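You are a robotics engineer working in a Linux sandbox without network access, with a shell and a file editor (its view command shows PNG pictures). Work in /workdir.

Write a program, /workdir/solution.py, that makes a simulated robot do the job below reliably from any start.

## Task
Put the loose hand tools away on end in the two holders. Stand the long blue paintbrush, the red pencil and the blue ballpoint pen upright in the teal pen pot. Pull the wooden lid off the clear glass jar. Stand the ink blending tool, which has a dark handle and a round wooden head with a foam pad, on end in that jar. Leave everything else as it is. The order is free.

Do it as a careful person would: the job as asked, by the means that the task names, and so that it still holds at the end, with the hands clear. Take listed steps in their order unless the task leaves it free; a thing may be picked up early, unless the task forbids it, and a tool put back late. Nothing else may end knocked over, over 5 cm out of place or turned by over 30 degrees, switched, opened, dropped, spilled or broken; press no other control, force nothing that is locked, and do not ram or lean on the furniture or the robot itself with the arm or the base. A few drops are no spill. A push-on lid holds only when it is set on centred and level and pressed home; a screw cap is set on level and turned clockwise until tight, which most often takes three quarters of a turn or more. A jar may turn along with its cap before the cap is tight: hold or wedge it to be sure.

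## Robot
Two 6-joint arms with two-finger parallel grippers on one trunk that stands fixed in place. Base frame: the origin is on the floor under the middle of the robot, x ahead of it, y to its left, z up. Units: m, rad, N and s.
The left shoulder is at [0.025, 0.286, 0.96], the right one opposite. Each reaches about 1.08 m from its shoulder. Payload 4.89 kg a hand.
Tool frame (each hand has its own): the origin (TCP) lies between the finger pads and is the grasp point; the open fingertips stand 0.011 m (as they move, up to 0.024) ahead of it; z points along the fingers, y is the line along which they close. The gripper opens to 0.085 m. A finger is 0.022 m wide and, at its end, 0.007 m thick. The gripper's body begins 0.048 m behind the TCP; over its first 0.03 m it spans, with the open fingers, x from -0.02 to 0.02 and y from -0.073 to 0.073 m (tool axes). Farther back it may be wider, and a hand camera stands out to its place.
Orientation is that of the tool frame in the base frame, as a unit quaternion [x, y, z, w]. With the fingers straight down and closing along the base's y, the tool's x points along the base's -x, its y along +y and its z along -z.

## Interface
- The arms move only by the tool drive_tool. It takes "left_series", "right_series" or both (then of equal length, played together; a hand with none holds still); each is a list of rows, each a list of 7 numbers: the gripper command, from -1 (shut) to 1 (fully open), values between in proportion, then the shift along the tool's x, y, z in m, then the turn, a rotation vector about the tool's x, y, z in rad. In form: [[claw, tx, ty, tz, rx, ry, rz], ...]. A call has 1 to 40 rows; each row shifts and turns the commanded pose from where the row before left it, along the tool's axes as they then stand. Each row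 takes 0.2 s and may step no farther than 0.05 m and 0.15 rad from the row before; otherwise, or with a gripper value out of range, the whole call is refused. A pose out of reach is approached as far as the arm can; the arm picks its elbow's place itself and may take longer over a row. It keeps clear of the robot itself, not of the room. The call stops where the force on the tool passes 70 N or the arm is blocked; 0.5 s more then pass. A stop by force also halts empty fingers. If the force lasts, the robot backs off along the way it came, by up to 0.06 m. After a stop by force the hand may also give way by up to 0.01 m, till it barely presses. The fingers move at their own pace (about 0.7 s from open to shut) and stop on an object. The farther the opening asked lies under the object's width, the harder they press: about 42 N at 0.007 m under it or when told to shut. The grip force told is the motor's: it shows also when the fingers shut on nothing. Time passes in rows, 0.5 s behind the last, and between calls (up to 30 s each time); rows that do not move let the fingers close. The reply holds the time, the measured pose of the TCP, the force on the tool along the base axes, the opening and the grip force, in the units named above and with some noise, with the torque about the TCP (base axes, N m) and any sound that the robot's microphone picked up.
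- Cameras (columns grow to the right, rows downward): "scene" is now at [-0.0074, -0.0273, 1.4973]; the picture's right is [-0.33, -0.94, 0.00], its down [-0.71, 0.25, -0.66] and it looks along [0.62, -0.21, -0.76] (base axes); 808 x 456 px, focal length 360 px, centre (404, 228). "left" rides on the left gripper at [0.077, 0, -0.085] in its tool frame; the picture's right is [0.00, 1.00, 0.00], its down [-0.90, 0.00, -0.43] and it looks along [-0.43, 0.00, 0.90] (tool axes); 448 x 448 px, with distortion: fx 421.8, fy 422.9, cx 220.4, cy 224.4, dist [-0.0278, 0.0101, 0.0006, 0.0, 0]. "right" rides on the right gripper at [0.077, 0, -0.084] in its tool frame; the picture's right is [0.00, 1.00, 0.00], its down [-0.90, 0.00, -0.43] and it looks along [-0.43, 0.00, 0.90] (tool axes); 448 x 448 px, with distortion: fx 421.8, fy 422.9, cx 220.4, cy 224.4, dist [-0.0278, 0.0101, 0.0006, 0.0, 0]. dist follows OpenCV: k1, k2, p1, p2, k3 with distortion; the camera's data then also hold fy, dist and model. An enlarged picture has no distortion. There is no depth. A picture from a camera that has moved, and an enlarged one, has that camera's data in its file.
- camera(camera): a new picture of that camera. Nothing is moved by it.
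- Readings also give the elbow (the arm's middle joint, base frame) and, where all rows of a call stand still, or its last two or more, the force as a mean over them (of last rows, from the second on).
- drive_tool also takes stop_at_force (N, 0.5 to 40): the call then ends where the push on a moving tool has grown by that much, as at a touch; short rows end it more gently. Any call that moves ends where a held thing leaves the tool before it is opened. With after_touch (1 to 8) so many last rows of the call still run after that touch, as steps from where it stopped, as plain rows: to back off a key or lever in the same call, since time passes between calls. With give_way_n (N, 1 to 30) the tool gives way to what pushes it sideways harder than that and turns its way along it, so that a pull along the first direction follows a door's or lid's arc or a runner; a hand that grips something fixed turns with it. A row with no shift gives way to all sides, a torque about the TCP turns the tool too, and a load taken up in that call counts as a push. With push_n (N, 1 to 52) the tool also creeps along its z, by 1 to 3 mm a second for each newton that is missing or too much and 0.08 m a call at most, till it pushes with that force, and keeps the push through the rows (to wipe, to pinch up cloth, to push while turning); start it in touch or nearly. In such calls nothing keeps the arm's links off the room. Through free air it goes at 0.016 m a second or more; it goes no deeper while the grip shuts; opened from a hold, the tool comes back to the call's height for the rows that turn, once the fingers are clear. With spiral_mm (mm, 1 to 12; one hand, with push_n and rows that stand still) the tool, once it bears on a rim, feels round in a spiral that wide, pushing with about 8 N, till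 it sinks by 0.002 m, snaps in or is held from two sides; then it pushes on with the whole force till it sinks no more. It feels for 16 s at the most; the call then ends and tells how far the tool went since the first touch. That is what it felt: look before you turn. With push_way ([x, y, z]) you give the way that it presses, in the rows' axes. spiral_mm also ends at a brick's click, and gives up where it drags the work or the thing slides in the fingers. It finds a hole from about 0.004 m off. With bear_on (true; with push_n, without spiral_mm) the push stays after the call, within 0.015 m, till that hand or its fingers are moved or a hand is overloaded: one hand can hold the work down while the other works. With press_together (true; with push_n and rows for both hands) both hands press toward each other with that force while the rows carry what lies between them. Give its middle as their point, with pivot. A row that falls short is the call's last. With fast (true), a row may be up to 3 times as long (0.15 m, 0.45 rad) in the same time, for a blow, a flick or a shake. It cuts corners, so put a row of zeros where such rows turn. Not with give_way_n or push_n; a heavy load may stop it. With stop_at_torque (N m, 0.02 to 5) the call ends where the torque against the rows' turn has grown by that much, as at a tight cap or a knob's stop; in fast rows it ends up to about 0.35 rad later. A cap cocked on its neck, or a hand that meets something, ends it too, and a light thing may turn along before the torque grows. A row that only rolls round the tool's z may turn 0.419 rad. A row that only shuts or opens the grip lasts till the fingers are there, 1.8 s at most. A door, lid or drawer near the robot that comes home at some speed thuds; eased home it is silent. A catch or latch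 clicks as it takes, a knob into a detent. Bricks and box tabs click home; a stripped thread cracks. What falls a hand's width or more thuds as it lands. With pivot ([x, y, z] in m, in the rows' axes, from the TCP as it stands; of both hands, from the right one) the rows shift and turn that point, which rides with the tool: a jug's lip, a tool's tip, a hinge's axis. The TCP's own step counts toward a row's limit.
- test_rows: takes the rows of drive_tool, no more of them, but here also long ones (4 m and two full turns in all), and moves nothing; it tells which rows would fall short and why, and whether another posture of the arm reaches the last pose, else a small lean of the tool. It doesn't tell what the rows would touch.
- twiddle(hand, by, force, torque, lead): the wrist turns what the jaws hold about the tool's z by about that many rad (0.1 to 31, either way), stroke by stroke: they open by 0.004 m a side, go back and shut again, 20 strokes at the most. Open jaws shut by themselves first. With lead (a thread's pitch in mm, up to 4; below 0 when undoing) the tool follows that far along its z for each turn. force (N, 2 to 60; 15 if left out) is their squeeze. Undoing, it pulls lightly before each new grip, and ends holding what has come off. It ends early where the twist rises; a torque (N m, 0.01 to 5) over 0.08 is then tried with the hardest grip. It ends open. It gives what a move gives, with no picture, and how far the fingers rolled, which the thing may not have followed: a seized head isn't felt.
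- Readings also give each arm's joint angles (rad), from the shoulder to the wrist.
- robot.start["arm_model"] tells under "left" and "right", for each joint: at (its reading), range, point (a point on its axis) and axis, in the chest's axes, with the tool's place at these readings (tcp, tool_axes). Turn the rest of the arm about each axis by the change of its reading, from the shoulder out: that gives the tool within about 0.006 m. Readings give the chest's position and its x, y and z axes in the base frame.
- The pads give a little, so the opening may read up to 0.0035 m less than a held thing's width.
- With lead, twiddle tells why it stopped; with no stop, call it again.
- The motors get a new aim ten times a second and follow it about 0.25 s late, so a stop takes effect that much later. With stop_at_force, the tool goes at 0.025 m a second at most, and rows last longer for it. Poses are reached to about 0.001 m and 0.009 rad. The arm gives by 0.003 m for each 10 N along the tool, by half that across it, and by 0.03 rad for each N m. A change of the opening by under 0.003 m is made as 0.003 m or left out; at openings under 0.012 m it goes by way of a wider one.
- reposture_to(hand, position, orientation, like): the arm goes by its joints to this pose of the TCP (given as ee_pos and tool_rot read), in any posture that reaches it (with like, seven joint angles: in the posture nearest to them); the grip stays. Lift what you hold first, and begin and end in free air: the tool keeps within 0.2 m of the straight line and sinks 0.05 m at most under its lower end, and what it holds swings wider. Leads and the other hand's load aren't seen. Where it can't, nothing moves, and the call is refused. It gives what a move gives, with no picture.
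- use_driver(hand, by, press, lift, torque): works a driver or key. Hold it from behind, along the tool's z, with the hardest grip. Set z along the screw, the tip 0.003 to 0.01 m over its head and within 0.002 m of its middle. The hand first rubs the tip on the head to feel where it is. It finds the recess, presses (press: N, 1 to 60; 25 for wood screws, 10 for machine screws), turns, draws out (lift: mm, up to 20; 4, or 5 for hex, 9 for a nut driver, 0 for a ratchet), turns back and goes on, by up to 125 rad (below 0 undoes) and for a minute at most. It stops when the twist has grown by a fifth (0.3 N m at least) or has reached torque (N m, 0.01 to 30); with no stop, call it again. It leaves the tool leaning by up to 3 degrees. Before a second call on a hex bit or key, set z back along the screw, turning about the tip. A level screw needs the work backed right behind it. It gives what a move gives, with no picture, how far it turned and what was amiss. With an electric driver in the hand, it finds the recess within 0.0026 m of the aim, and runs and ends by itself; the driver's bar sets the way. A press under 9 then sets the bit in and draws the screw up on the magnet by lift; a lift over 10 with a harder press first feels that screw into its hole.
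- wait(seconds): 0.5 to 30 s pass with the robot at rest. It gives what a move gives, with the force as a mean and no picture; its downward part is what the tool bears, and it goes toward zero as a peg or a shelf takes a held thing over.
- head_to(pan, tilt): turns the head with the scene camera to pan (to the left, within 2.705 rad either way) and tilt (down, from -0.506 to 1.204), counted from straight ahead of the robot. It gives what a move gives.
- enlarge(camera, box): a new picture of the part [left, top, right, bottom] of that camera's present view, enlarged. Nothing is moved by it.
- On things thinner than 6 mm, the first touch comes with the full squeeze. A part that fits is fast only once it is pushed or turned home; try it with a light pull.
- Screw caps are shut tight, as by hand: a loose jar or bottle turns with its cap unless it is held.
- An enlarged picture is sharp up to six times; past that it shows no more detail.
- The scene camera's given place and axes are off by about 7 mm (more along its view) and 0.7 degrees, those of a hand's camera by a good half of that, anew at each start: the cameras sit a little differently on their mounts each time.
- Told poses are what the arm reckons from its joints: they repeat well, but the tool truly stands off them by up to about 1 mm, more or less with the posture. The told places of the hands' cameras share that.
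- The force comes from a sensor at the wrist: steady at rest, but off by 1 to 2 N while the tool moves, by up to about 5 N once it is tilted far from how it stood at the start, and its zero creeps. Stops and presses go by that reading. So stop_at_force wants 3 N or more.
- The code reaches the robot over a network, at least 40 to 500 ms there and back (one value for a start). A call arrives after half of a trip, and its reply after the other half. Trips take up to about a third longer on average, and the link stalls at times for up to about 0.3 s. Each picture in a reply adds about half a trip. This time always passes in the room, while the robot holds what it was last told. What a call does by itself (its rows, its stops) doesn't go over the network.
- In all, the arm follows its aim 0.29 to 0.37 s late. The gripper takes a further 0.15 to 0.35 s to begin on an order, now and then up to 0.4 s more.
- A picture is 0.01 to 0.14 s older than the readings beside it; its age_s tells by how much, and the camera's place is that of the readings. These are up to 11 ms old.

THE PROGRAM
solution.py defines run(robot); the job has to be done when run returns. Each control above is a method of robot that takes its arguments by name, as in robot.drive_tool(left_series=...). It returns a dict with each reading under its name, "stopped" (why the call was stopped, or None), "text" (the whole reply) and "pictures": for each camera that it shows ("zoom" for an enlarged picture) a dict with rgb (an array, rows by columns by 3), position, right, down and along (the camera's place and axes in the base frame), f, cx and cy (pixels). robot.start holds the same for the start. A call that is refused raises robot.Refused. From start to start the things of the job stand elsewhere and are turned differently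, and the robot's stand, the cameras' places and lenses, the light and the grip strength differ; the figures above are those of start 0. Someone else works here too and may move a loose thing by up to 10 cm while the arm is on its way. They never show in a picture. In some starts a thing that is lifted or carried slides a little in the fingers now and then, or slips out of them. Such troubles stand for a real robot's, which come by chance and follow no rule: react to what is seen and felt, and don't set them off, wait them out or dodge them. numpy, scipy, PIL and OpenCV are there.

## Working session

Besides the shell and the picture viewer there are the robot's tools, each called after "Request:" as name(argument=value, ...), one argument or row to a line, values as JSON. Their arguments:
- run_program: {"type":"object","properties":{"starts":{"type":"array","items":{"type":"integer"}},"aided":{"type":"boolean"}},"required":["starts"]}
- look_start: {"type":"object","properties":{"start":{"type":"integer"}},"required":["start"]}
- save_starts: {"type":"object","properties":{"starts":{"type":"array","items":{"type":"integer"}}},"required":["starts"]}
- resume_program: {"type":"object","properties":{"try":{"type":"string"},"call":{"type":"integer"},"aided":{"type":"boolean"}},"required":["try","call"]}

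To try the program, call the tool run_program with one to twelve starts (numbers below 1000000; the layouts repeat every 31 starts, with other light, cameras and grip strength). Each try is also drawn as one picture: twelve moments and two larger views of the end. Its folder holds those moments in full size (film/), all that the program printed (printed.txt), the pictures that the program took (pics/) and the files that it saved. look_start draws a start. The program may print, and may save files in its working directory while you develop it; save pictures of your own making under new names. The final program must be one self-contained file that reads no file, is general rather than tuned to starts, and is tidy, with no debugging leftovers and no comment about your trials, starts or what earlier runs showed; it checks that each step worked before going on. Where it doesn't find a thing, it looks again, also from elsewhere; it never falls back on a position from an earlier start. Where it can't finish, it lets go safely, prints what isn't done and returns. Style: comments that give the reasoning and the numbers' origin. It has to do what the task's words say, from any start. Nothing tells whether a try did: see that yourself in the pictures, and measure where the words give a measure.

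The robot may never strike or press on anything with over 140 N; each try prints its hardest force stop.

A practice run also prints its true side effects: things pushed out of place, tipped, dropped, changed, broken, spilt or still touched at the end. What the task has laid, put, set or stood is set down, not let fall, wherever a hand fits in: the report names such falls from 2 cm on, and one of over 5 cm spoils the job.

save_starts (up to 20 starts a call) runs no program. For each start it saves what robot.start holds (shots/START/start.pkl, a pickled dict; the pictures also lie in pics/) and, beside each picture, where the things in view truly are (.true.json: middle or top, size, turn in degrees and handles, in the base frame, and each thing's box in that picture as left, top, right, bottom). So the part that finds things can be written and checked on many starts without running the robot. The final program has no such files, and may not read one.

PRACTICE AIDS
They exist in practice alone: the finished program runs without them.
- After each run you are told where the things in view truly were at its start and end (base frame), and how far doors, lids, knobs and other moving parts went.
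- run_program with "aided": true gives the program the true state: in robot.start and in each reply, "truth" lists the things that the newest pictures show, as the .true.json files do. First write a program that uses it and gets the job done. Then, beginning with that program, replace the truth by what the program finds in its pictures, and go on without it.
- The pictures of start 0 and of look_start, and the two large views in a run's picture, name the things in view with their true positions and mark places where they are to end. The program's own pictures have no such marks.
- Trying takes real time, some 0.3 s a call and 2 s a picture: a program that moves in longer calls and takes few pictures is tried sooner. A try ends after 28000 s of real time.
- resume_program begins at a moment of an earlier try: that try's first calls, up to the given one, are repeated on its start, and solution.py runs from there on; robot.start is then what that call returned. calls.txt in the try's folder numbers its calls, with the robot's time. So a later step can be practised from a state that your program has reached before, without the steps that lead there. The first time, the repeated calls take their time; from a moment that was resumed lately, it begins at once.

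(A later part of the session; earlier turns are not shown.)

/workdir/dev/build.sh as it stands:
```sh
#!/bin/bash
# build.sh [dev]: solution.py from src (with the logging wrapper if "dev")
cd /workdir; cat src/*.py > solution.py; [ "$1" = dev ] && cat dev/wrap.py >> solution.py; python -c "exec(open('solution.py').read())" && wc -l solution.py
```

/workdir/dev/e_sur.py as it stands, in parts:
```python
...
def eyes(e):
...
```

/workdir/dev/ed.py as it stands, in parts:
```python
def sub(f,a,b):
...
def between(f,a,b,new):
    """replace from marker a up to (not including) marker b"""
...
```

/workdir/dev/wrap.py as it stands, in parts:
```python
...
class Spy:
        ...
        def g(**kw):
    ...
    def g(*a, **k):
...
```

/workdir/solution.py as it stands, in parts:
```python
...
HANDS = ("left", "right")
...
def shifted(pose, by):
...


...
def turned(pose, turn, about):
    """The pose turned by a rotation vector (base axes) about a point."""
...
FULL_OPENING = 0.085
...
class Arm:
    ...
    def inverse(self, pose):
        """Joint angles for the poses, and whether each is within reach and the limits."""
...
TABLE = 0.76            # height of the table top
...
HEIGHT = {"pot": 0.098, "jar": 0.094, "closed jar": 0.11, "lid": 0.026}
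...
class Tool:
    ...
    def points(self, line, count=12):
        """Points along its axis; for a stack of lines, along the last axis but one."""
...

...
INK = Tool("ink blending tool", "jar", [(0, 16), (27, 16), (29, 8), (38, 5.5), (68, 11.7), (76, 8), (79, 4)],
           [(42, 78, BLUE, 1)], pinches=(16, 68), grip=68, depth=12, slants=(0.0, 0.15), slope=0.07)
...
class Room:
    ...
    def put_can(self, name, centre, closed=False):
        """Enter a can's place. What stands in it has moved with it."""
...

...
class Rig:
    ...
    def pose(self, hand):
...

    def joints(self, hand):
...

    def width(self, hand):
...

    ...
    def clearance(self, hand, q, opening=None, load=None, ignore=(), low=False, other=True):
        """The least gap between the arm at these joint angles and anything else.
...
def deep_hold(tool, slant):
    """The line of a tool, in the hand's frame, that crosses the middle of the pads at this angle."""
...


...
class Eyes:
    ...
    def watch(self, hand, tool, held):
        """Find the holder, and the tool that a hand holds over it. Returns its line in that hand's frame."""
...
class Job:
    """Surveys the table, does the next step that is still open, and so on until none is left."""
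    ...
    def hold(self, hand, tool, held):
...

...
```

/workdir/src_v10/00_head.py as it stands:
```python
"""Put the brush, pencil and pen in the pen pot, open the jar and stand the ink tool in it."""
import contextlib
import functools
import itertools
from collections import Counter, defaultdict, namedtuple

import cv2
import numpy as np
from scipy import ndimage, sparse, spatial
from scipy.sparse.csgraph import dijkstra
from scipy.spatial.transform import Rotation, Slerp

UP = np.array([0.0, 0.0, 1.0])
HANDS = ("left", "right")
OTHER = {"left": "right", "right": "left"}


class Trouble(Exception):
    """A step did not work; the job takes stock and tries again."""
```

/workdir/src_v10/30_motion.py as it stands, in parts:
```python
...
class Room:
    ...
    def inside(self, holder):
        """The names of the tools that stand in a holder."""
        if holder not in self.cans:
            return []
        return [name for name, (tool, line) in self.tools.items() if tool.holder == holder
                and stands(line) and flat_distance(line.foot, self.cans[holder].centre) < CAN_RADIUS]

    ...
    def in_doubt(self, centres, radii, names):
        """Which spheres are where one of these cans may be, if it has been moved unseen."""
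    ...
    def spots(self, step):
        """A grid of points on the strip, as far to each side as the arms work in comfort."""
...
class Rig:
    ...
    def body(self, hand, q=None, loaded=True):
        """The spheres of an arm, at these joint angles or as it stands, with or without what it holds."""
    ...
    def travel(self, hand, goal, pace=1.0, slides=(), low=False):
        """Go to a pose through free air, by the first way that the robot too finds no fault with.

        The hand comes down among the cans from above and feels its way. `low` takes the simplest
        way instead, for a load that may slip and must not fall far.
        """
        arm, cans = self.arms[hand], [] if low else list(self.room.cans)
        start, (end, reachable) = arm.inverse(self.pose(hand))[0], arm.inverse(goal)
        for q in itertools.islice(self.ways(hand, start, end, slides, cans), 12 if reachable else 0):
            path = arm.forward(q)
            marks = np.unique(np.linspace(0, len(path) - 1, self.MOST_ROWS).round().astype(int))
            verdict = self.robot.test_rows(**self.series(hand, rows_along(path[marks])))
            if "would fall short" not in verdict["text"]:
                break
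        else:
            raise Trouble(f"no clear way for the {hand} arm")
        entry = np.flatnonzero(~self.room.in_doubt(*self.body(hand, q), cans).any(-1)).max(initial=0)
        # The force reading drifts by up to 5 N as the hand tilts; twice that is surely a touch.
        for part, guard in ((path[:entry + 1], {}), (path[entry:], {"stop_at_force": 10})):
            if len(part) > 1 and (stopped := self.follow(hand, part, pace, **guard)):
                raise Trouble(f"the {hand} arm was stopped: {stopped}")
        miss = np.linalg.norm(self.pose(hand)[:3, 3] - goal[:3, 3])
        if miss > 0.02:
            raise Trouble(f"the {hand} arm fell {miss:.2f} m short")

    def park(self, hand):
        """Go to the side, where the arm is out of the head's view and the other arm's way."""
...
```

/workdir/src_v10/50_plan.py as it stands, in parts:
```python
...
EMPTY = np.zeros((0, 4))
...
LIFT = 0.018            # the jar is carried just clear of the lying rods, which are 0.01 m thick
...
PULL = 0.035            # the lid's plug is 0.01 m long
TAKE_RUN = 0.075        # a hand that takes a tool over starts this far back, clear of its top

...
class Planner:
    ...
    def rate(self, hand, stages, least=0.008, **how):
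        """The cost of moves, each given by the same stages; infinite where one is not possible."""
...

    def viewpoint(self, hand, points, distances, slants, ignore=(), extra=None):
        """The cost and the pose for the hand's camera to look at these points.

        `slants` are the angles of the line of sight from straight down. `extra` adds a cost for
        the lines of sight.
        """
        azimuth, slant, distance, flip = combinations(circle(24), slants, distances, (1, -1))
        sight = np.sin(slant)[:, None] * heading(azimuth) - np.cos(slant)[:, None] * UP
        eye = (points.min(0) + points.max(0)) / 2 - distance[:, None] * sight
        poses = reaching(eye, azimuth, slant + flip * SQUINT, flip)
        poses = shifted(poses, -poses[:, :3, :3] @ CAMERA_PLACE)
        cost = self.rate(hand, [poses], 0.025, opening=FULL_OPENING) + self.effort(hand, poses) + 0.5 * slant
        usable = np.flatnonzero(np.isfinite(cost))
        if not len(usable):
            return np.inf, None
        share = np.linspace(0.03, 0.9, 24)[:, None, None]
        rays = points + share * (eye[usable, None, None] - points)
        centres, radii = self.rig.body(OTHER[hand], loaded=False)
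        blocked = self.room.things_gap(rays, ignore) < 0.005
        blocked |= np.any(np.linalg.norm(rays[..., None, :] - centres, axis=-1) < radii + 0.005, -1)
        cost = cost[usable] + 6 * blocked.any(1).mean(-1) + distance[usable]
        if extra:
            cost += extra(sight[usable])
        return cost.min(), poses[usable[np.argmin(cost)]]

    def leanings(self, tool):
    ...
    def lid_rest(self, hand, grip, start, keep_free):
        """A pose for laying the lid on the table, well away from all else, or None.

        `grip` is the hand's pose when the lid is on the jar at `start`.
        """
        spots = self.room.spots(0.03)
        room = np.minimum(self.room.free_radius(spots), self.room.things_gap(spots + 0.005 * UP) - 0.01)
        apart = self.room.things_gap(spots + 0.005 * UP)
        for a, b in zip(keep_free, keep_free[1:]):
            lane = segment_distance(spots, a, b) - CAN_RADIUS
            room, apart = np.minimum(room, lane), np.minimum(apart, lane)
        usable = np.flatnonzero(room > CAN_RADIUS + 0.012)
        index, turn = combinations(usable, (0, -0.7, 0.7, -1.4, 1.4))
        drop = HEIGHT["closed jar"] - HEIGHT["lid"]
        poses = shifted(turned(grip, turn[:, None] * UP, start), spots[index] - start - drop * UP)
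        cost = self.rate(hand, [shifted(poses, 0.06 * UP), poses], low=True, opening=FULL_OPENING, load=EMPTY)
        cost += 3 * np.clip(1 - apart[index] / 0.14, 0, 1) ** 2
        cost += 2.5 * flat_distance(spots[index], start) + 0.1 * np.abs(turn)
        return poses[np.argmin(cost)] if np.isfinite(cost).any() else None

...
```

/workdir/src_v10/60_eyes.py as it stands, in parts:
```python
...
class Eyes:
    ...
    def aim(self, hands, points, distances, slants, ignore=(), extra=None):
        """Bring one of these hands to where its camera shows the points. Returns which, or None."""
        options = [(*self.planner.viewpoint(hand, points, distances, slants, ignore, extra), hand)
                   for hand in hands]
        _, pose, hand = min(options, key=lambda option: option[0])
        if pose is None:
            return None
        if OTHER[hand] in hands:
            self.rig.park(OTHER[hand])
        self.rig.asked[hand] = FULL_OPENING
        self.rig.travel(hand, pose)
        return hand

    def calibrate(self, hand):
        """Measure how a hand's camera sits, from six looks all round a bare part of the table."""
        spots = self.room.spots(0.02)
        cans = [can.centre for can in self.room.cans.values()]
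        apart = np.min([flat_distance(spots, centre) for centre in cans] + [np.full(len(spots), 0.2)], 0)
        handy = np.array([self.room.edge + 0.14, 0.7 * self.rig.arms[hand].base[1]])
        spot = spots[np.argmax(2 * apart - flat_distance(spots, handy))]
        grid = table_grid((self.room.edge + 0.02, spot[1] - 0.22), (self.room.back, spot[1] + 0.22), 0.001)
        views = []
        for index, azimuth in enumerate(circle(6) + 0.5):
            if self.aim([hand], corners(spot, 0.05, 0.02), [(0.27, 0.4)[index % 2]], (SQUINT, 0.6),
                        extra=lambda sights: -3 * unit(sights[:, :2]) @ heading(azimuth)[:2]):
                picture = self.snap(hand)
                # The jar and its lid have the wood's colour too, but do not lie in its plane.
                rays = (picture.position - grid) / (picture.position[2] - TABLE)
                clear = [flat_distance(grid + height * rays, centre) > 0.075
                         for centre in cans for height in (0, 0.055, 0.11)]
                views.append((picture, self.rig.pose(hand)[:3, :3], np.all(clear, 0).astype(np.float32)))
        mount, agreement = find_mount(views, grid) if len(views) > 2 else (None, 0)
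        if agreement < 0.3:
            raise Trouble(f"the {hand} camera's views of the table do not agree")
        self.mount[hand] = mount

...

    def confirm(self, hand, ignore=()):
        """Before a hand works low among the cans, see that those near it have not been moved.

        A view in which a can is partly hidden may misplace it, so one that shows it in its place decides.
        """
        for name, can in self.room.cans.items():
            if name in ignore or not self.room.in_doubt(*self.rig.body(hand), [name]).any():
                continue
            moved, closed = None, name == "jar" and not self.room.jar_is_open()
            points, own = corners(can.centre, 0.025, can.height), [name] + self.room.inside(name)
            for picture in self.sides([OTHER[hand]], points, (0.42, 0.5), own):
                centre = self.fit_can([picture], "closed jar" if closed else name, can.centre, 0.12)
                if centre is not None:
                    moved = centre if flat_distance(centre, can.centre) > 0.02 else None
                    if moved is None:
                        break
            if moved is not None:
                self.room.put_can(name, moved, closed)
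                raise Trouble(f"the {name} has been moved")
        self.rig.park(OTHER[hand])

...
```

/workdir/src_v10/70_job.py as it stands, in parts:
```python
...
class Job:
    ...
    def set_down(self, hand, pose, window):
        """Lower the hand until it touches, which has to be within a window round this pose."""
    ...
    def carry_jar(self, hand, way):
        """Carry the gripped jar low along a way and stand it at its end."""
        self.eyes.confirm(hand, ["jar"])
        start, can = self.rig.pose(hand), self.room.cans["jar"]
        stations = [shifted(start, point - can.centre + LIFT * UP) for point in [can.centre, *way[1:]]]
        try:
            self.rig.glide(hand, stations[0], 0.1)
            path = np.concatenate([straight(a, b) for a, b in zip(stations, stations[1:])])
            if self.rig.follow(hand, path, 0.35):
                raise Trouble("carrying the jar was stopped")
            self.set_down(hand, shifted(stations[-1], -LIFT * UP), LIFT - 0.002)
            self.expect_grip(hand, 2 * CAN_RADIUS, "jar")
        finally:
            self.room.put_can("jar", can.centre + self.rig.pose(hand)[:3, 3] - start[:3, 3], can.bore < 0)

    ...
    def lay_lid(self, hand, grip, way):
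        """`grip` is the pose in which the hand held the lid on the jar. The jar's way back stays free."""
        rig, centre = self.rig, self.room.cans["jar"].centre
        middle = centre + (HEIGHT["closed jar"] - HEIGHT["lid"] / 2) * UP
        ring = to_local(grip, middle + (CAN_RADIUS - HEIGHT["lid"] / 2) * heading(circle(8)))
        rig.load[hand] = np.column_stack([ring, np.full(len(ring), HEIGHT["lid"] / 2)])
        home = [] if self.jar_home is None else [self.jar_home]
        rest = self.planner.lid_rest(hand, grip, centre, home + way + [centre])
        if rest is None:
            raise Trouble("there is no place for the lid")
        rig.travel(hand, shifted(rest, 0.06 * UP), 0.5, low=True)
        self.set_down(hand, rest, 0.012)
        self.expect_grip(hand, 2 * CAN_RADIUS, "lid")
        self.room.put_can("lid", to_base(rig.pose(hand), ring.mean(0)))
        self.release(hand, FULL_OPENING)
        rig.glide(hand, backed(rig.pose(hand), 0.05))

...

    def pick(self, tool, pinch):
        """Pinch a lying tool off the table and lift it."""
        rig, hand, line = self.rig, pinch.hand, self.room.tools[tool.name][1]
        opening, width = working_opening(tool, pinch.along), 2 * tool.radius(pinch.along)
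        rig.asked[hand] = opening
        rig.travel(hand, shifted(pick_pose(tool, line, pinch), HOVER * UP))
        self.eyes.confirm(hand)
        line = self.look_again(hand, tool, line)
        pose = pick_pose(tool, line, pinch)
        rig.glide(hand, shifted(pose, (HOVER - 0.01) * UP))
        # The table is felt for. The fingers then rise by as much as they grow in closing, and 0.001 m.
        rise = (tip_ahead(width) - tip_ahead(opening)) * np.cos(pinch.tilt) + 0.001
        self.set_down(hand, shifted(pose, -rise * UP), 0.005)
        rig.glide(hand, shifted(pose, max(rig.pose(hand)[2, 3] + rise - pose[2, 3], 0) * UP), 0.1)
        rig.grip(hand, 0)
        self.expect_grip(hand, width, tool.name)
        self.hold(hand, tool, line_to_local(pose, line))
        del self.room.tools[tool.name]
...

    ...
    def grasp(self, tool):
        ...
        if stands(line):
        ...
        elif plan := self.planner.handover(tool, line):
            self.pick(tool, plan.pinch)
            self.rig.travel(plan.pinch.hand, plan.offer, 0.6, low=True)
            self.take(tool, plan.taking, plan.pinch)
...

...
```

```bash
cd /workdir; awk '{print $1,$2,$4}' runs/036_start473/calls.txt | sed -n '100,128p' | awk '{printf "%s:%s:%s ",$1,int($2),substr($3,1,2)}'; echo; sed -n '126,129p' runs/036_start473/calls.txt; cat src/*.py > solution.py; cat >> solution.py <<'E'


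def run(robot):
    job=Job(robot); room,rig=job.room,job.rig
    rig.reading=robot.wait(seconds=0.5)
    room.edge=0.744-0.165; room.back=room.edge+0.28
    room.put_can('pot',np.array([.794,.045])); room.put_can('jar',np.array([.781,-.091])); room.put_can('lid',np.array([.662,-.241]))
    np.set_printoptions(precision=3,suppress=True)
    for h in HANDS: print(h,rig.pose(h)[:3,3],rig.pose(h)[:3,2],rig.joints(h),rig.width(h))
    tr=robot.test_rows; n=[0]
    class R:
        def __getattr__(s,k): return getattr(robot,k)
        def test_rows(s,**k):
            v=tr(**k); n[0]+=1
            if n[0]<3: print(len(list(k.values())[0]),'rows:',v['text'][:500])
            return v
    rig.robot=R(); tv=rig.travel
    def travel(h,g,*a,**k):
        q=rig.arms[h].inverse(g)[0]; print('goal',h,g[:3,3],g[:3,2],q,rig.clearance(h,q)); n[0]=0; return tv(h,g,*a,**k)
    rig.travel=travel
    hand=min(HANDS,key=rig.width)
    if rig.pose(hand)[2,3]>TABLE+.12:
        job.hold(hand,INK,deep_hold(INK,0.0))
        try: job.eyes.watch(hand,INK,job.held[hand][1])
        except Trouble as t: print('TROUBLE',t)
E
```

```text
100:191:ca 101:194:te 102:196:dr 103:200:te 104:203:dr 105:203:ca 106:205:dr 107:207:dr 108:210:dr 109:212:dr 110:213:dr 111:215:dr 112:215:te 113:222:dr 114:222:te 115:228:dr 116:230:dr 117:232:dr 118:235:dr 119:237:dr 120:239:dr 121:241:dr 122:243:dr 123:243:te 124:248:dr 125:248:te 126:255:dr 127:257:dr 128:257:te 
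126 255.7 s drive_tool
127 257.2 s drive_tool
128 257.4 s test_rows
129 257.5 s test_rows
```

Request:
resume_program(
  try="036_start473",
  call=127,
)

```text
start 473: the program ran to its end; ended at 259 s after 13 calls; force stops 0; side effects: blending tool is still touched; picture: runs/041_start473/film.png
truly, at the start (base frame, m): art brush middle [0.807, 0.256, 0.765], turned 3.0 degrees; teal pen pot middle [0.794, 0.045, 0.809], turned -63.0 degrees; pencil middle [0.683, 0.047, 0.764], turned 111.0 degrees; pen middle [0.747, -0.31, 0.765], turned 25.0 degrees; glass storage jar middle [0.746, -0.138, 0.807], turned -84.0 degrees; ink blending tool middle [0.744, 0.36, 0.775], turned -90.0 degrees; lid middle [0.746, -0.138, 0.857], turned -84.0 degrees
truly, at the end (base frame, m): art brush middle [0.807, 0.256, 0.765], turned 3.0 degrees; teal pen pot middle [0.794, 0.045, 0.809], turned -63.0 degrees; pencil middle [0.683, 0.047, 0.764], turned 111.0 degrees; pen middle [0.747, -0.31, 0.765], turned 25.0 degrees; glass storage jar middle [0.781, -0.091, 0.807], turned -83.0 degrees; ink blending tool middle [0.781, -0.095, 0.92], turned 100.0 degrees; bottom page margin middle [0.941, -0.072, 0.762], turned to 0.0 degrees (shut -150.0, open 150.0); lid middle [0.662, -0.241, 0.773], turned -48.0 degrees; lower page margin middle [0.986, -0.071, 0.762], turned to -0.0 degrees (shut -150.0, open 150.0); dark brown paper strip middle [1.024, 0.025, 0.763], its own corners [[1.155, 0.104, 0.762], [0.891, -0.049, 0.762], [0.894, -0.054, 0.762], [1.157, 0.099, 0.762]], 100% lying open; beige camera print card middle [1.001, 0.106, 0.762], turned -90.0 degrees; wax paper sheet middle [1.007, -0.285, 0.762], its own corners [[0.9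, -0.306, 0.762], [0.925, -0.356, 0.762], [1.114, -0.262, 0.762], [1.096, -0.224, 0.762]], 100% lying open; scrapbook page middle [1.092, -0.07, 0.762], turned -90.0 degrees; blue banner die-cut middle [0.994, 0.154, 0.762], turned -90.0 degrees; teal craft mat middle [1.102, -0.081, 0.761], turned -90.0 degrees; black rubber mallet middle [0.935, -0.441, 0.775], turned -90.0 degrees
truly, parts that move: bottom page margin turns from -150 (shut) to 150 (open) degrees: 0 at the start, 0 to 0 on the way, 0 at the end; lower page margin turns from -150 (shut) to 150 (open) degrees: -0 at the start, -0 to -0 on the way, -0 at the end; embossing folder lid turns from 0 (shut) to 78 (open) degrees: -0 at the start, -0 to -0 on the way, -0 at the end; press bed slides from 0 (shut) to 165 (open) mm: 0 at the start, 0 to 0 on the way, 0 at the end; press crank turns from 0 (shut) to 360 (open) degrees: 0 at the start, 0 to 0 on the way, 0 at the end
left [0.53  0.49  1.099] [ 0.002  0.    -1.   ] [-0.435 -0.082  1.763  1.682  1.571 -0.035] 0.0567
right [ 0.78  -0.09   0.963] [-0.     0.003 -1.   ] [ 0.26   0.764  0.967  1.731  1.569 -1.318] 0.0237
goal left [ 0.521 -0.091  1.021] [ 0.671  0.    -0.742] [0.813 0.382 1.745 2.682 2.08  0.665] 0.030197999984993243
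39 rows: left hand would fall short: row 39 (row 39: the arm would meet the other arm; short by 0.009 m and 0.017 rad; no clear posture reaches the last pose from here; it does with the tool turned by [-0.192, 0.0, -0.175] rad about the base axes)
39 rows: left hand would fall short: row 39 (row 39: the arm would meet the other arm; short by 0.009 m and 0.017 rad; no clear posture reaches the last pose from here; it does with the tool turned by [-0.192, 0.0, -0.175] rad about the base axes)
TROUBLE no clear way for the left arm
```

```bash
cd /workdir; export OMP_NUM_THREADS=1 OPENBLAS_NUM_THREADS=1; python - <<'E'
exec(open('dev/ed.py').read())
sub('00_head.py','''    """A step did not work; the job takes stock and tries again."""
''','''    """A step did not work; the job takes stock and tries again."""


class NoWay(Trouble):
    """A move was not begun, for want of a clear way."""
''')
sub('30_motion.py','raise Trouble(f"no clear way for the {hand} arm")','raise NoWay(f"no clear way for the {hand} arm")')
sub('50_plan.py','''    def viewpoint(self, hand, points, distances, slants, ignore=(), extra=None):
        """The cost and the pose for the hand's camera to look at these points.
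''','''    def viewpoints(self, hand, points, distances, slants, ignore=(), extra=None):
        """Poses in which the hand's camera looks at these points, each with its cost.
''')
sub('50_plan.py','''            return np.inf, None
        share =''','''            return []
        share =''')
sub('50_plan.py','''        return cost.min(), poses[usable[np.argmin(cost)]]
''','''        return list(zip(cost, poses[usable]))
''')
between('60_eyes.py','''        options = [(*self.planner.viewpoint(''','''    def calibrate(''','''        options = [(cost, pose, hand) for hand in hands
                   for cost, pose in self.planner.viewpoints(hand, points, distances, slants, ignore, extra)]
        for _, pose, hand in sorted(options, key=lambda option: option[0])[:5]:
            if OTHER[hand] in hands:
                self.rig.park(OTHER[hand])
            self.rig.asked[hand] = FULL_OPENING
            with contextlib.suppress(NoWay):        # the robot may find a pose too near the other arm
                self.rig.travel(hand, pose)
                return hand
        return None

''')
between('60_eyes.py','''    def confirm(self''','''            moved, closed = None''','''    def confirm(self, hand, goal=None, ignore=()):
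        """Before a hand works low where it is, or goes on low to a goal, see that no can near it was moved.

        A view in which a can is partly hidden may misplace it, so one that shows it in its place decides.
        """
        q = self.rig.joints(hand)
        if goal is not None:
            q = np.linspace(q, self.rig.arms[hand].inverse(goal)[0], 8)
        for name, can in self.room.cans.items():
            if name in ignore or not self.room.in_doubt(*self.rig.body(hand, q), [name]).any():
                continue
''')
sub('70_job.py','''        self.eyes.confirm(hand, ["jar"])
        start, can = self.rig.pose(hand), self.room.cans["jar"]
        stations = [shifted(start, point - can.centre + LIFT * UP) for point in [can.centre, *way[1:]]]
''','''        start, can = self.rig.pose(hand), self.room.cans["jar"]
        stations = [shifted(start, point - can.centre + LIFT * UP) for point in [can.centre, *way[1:]]]
        self.eyes.confirm(hand, stations[-1], ["jar"])
''')
between('70_job.py','''        rest = self.planner.lid_rest(''','''        self.set_down(hand, rest, 0.012)''','''        # The lid crosses at the height of the pull, above both cans. If one of them turns out to
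        # have been moved, the lid's place is chosen anew.
        for _ in range(3):
            rest = self.planner.lid_rest(hand, grip, centre, home + way + [centre])
            if rest is None:
                raise Trouble("there is no place for the lid")
            rig.travel(hand, shifted(rest, (LID_DROP + PULL) * UP), 0.5, low=True)
            with contextlib.suppress(Trouble):
                self.eyes.confirm(hand, rest)
                break
''')
sub('50_plan.py','''TAKE_RUN = 0.075 ''','''LID_DROP = HEIGHT["closed jar"] - HEIGHT["lid"]     # from its seat on the jar to the table
TAKE_RUN = 0.075 ''')
sub('50_plan.py','''        drop = HEIGHT["closed jar"] - HEIGHT["lid"]
        poses = shifted(turned(grip, turn[:, None] * UP, start), spots[index] - start - drop * UP)
        cost = self.rate(hand, [shifted(poses, 0.06 * UP), poses], low=True, opening=FULL_OPENING, load=EMPTY)
''','''        poses = shifted(turned(grip, turn[:, None] * UP, start), spots[index] - start - LID_DROP * UP)
        stages = [shifted(poses, (LID_DROP + PULL) * UP), poses]
        cost = self.rate(hand, stages, low=True, opening=FULL_OPENING, load=EMPTY)
''')
sub('70_job.py','''    def pick(self, tool, pinch):
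        """Pinch a lying tool off the table and lift it."""''','''    def pick(self, tool, pinch, onward=None):
        """Pinch a lying tool off the table and lift it. `onward` is the pose that it then goes to."""''')
sub('70_job.py','''        self.eyes.confirm(hand)
        line = self.look_again''','''        self.eyes.confirm(hand, onward)
        line = self.look_again''')
sub('70_job.py','self.pick(tool, plan.pinch)\n','self.pick(tool, plan.pinch, plan.offer)\n')
E
grep -n "viewpoint\|confirm\|def pick\|'pick'\|lid_rest" src/*.py dev/wrap.py | cut -c1-170; awk 'length>110' src/*.py; dev/build.sh; cd dev; timeout 560 python sim.py r 0 24 | cut -c1-170
```

```text
src/50_plan.py:43:def pick_pose(tool, line, pinch):
src/50_plan.py:96:    def viewpoints(self, hand, points, distances, slants, ignore=(), extra=None):
src/50_plan.py:380:    def lid_rest(self, hand, grip, start, keep_free):
src/60_eyes.py:181:                   for cost, pose in self.planner.viewpoints(hand, points, distances, slants, ignore, extra)]
src/60_eyes.py:263:    def confirm(self, hand, goal=None, ignore=()):
src/70_job.py:78:        self.eyes.confirm(hand, stations[-1], ["jar"])
src/70_job.py:133:            rest = self.planner.lid_rest(hand, grip, centre, home + way + [centre])
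src/70_job.py:138:                self.eyes.confirm(hand, rest)
src/70_job.py:169:    def pick(self, tool, pinch, onward=None):
src/70_job.py:175:        self.eyes.confirm(hand, onward)
src/70_job.py:267:            self.eyes.confirm(hand)         # the bare table would feel the same as the holder's floor
dev/wrap.py:23:                st = [fr.name for fr in traceback.extract_stack() if fr.name in ('survey','align','inspect','calibrate','watch','confirm','check_holder','p
dev/wrap.py:81:for _n in ('open_jar', 'lay_lid', 'return_jar', 'put_away', 'pick', 'take', 'insert', 'let_go', 'check'): announce(_n)
2276 solution.py
  0        t610 cpu47 guard9 pick:2 grasp:21 take:2 insert:2  
  1        t533 cpu33 guard6 grasp:25 insert:13  
  2        t518 cpu32 guard6 grasp:3 take:2 insert:5  
  3        t580 cpu39 guard6 open_jar:2 pick:1 grasp:33  
  4        t573 cpu40 guard7 open_jar:2 grasp:30  
  5        t609 cpu44 guard8 pick:4 grasp:44 insert:6  
  6        t624 cpu45 guard10 inspect:2 pick:3 grasp:26 take:2 insert:4  
  7        t523 cpu46 guard7 inspect:1 open_jar:2 pick:3 grasp:23 insert:3  
  8        t534 cpu50 guard10 inspect:1 pick:2 grasp:33 insert:4  
  9        t649 cpu45 guard8 open_jar:2 grasp:10 take:5 insert:9  
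 10        t516 cpu37 guard5 grasp:11  
 11        t592 cpu52 guard8 inspect:1 open_jar:2 pick:2 grasp:38 take:39 insert:11  
 12        t528 cpu34 guard9 grasp:7 take:1 insert:3  
 13        t530 cpu40 guard8 pick:9 grasp:34 insert:2  
 14        t517 cpu26 guard5 grasp:1 take:4 insert:2  
 15        t577 cpu45 guard8 inspect:1 open_jar:2 pick:4 grasp:20 insert:6  
 16        t679 cpu46 guard10 open_jar:1 pick:3 grasp:22 take:3 insert:3  
 17        t678 cpu47 guard10 inspect:2 open_jar:1 pick:4 grasp:44 take:1 insert:6  
 18        t565 cpu45 guard5 open_jar:1 grasp:13 insert:8 check_holder:1  
 19        t524 cpu39 guard7 grasp:14 insert:5  
 20        t594 cpu50 guard7 open_jar:2 pick:1 grasp:19 take:1 insert:14  
 21        t525 cpu34 guard10 inspect:1 pick:1 grasp:18 take:2 insert:3  
 22        t588 cpu41 guard8 inspect:2 pick:2 grasp:10 take:2 insert:1 check_holder:2  
 23        t536 cpu40 guard7 grasp:17 take:2 insert:2  
```

```bash
cd /workdir && md5sum solution.py && wc -l solution.py && ls && ls runs | tail -5
```

```text
a3920c555a9edd9ea0aa39252b892123  solution.py
2276 solution.py
dev
pics
runs
shots
solution.py
solution_final_036.py.bak
solution_run035.py.bak
src
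src_v1
src_v10
src_v2
src_v3
src_v4
src_v5
src_v6
src_v7
src_v8
src_v9
start0
view
037_start473
038_start468
039_start473
040_start468
041_start473
```

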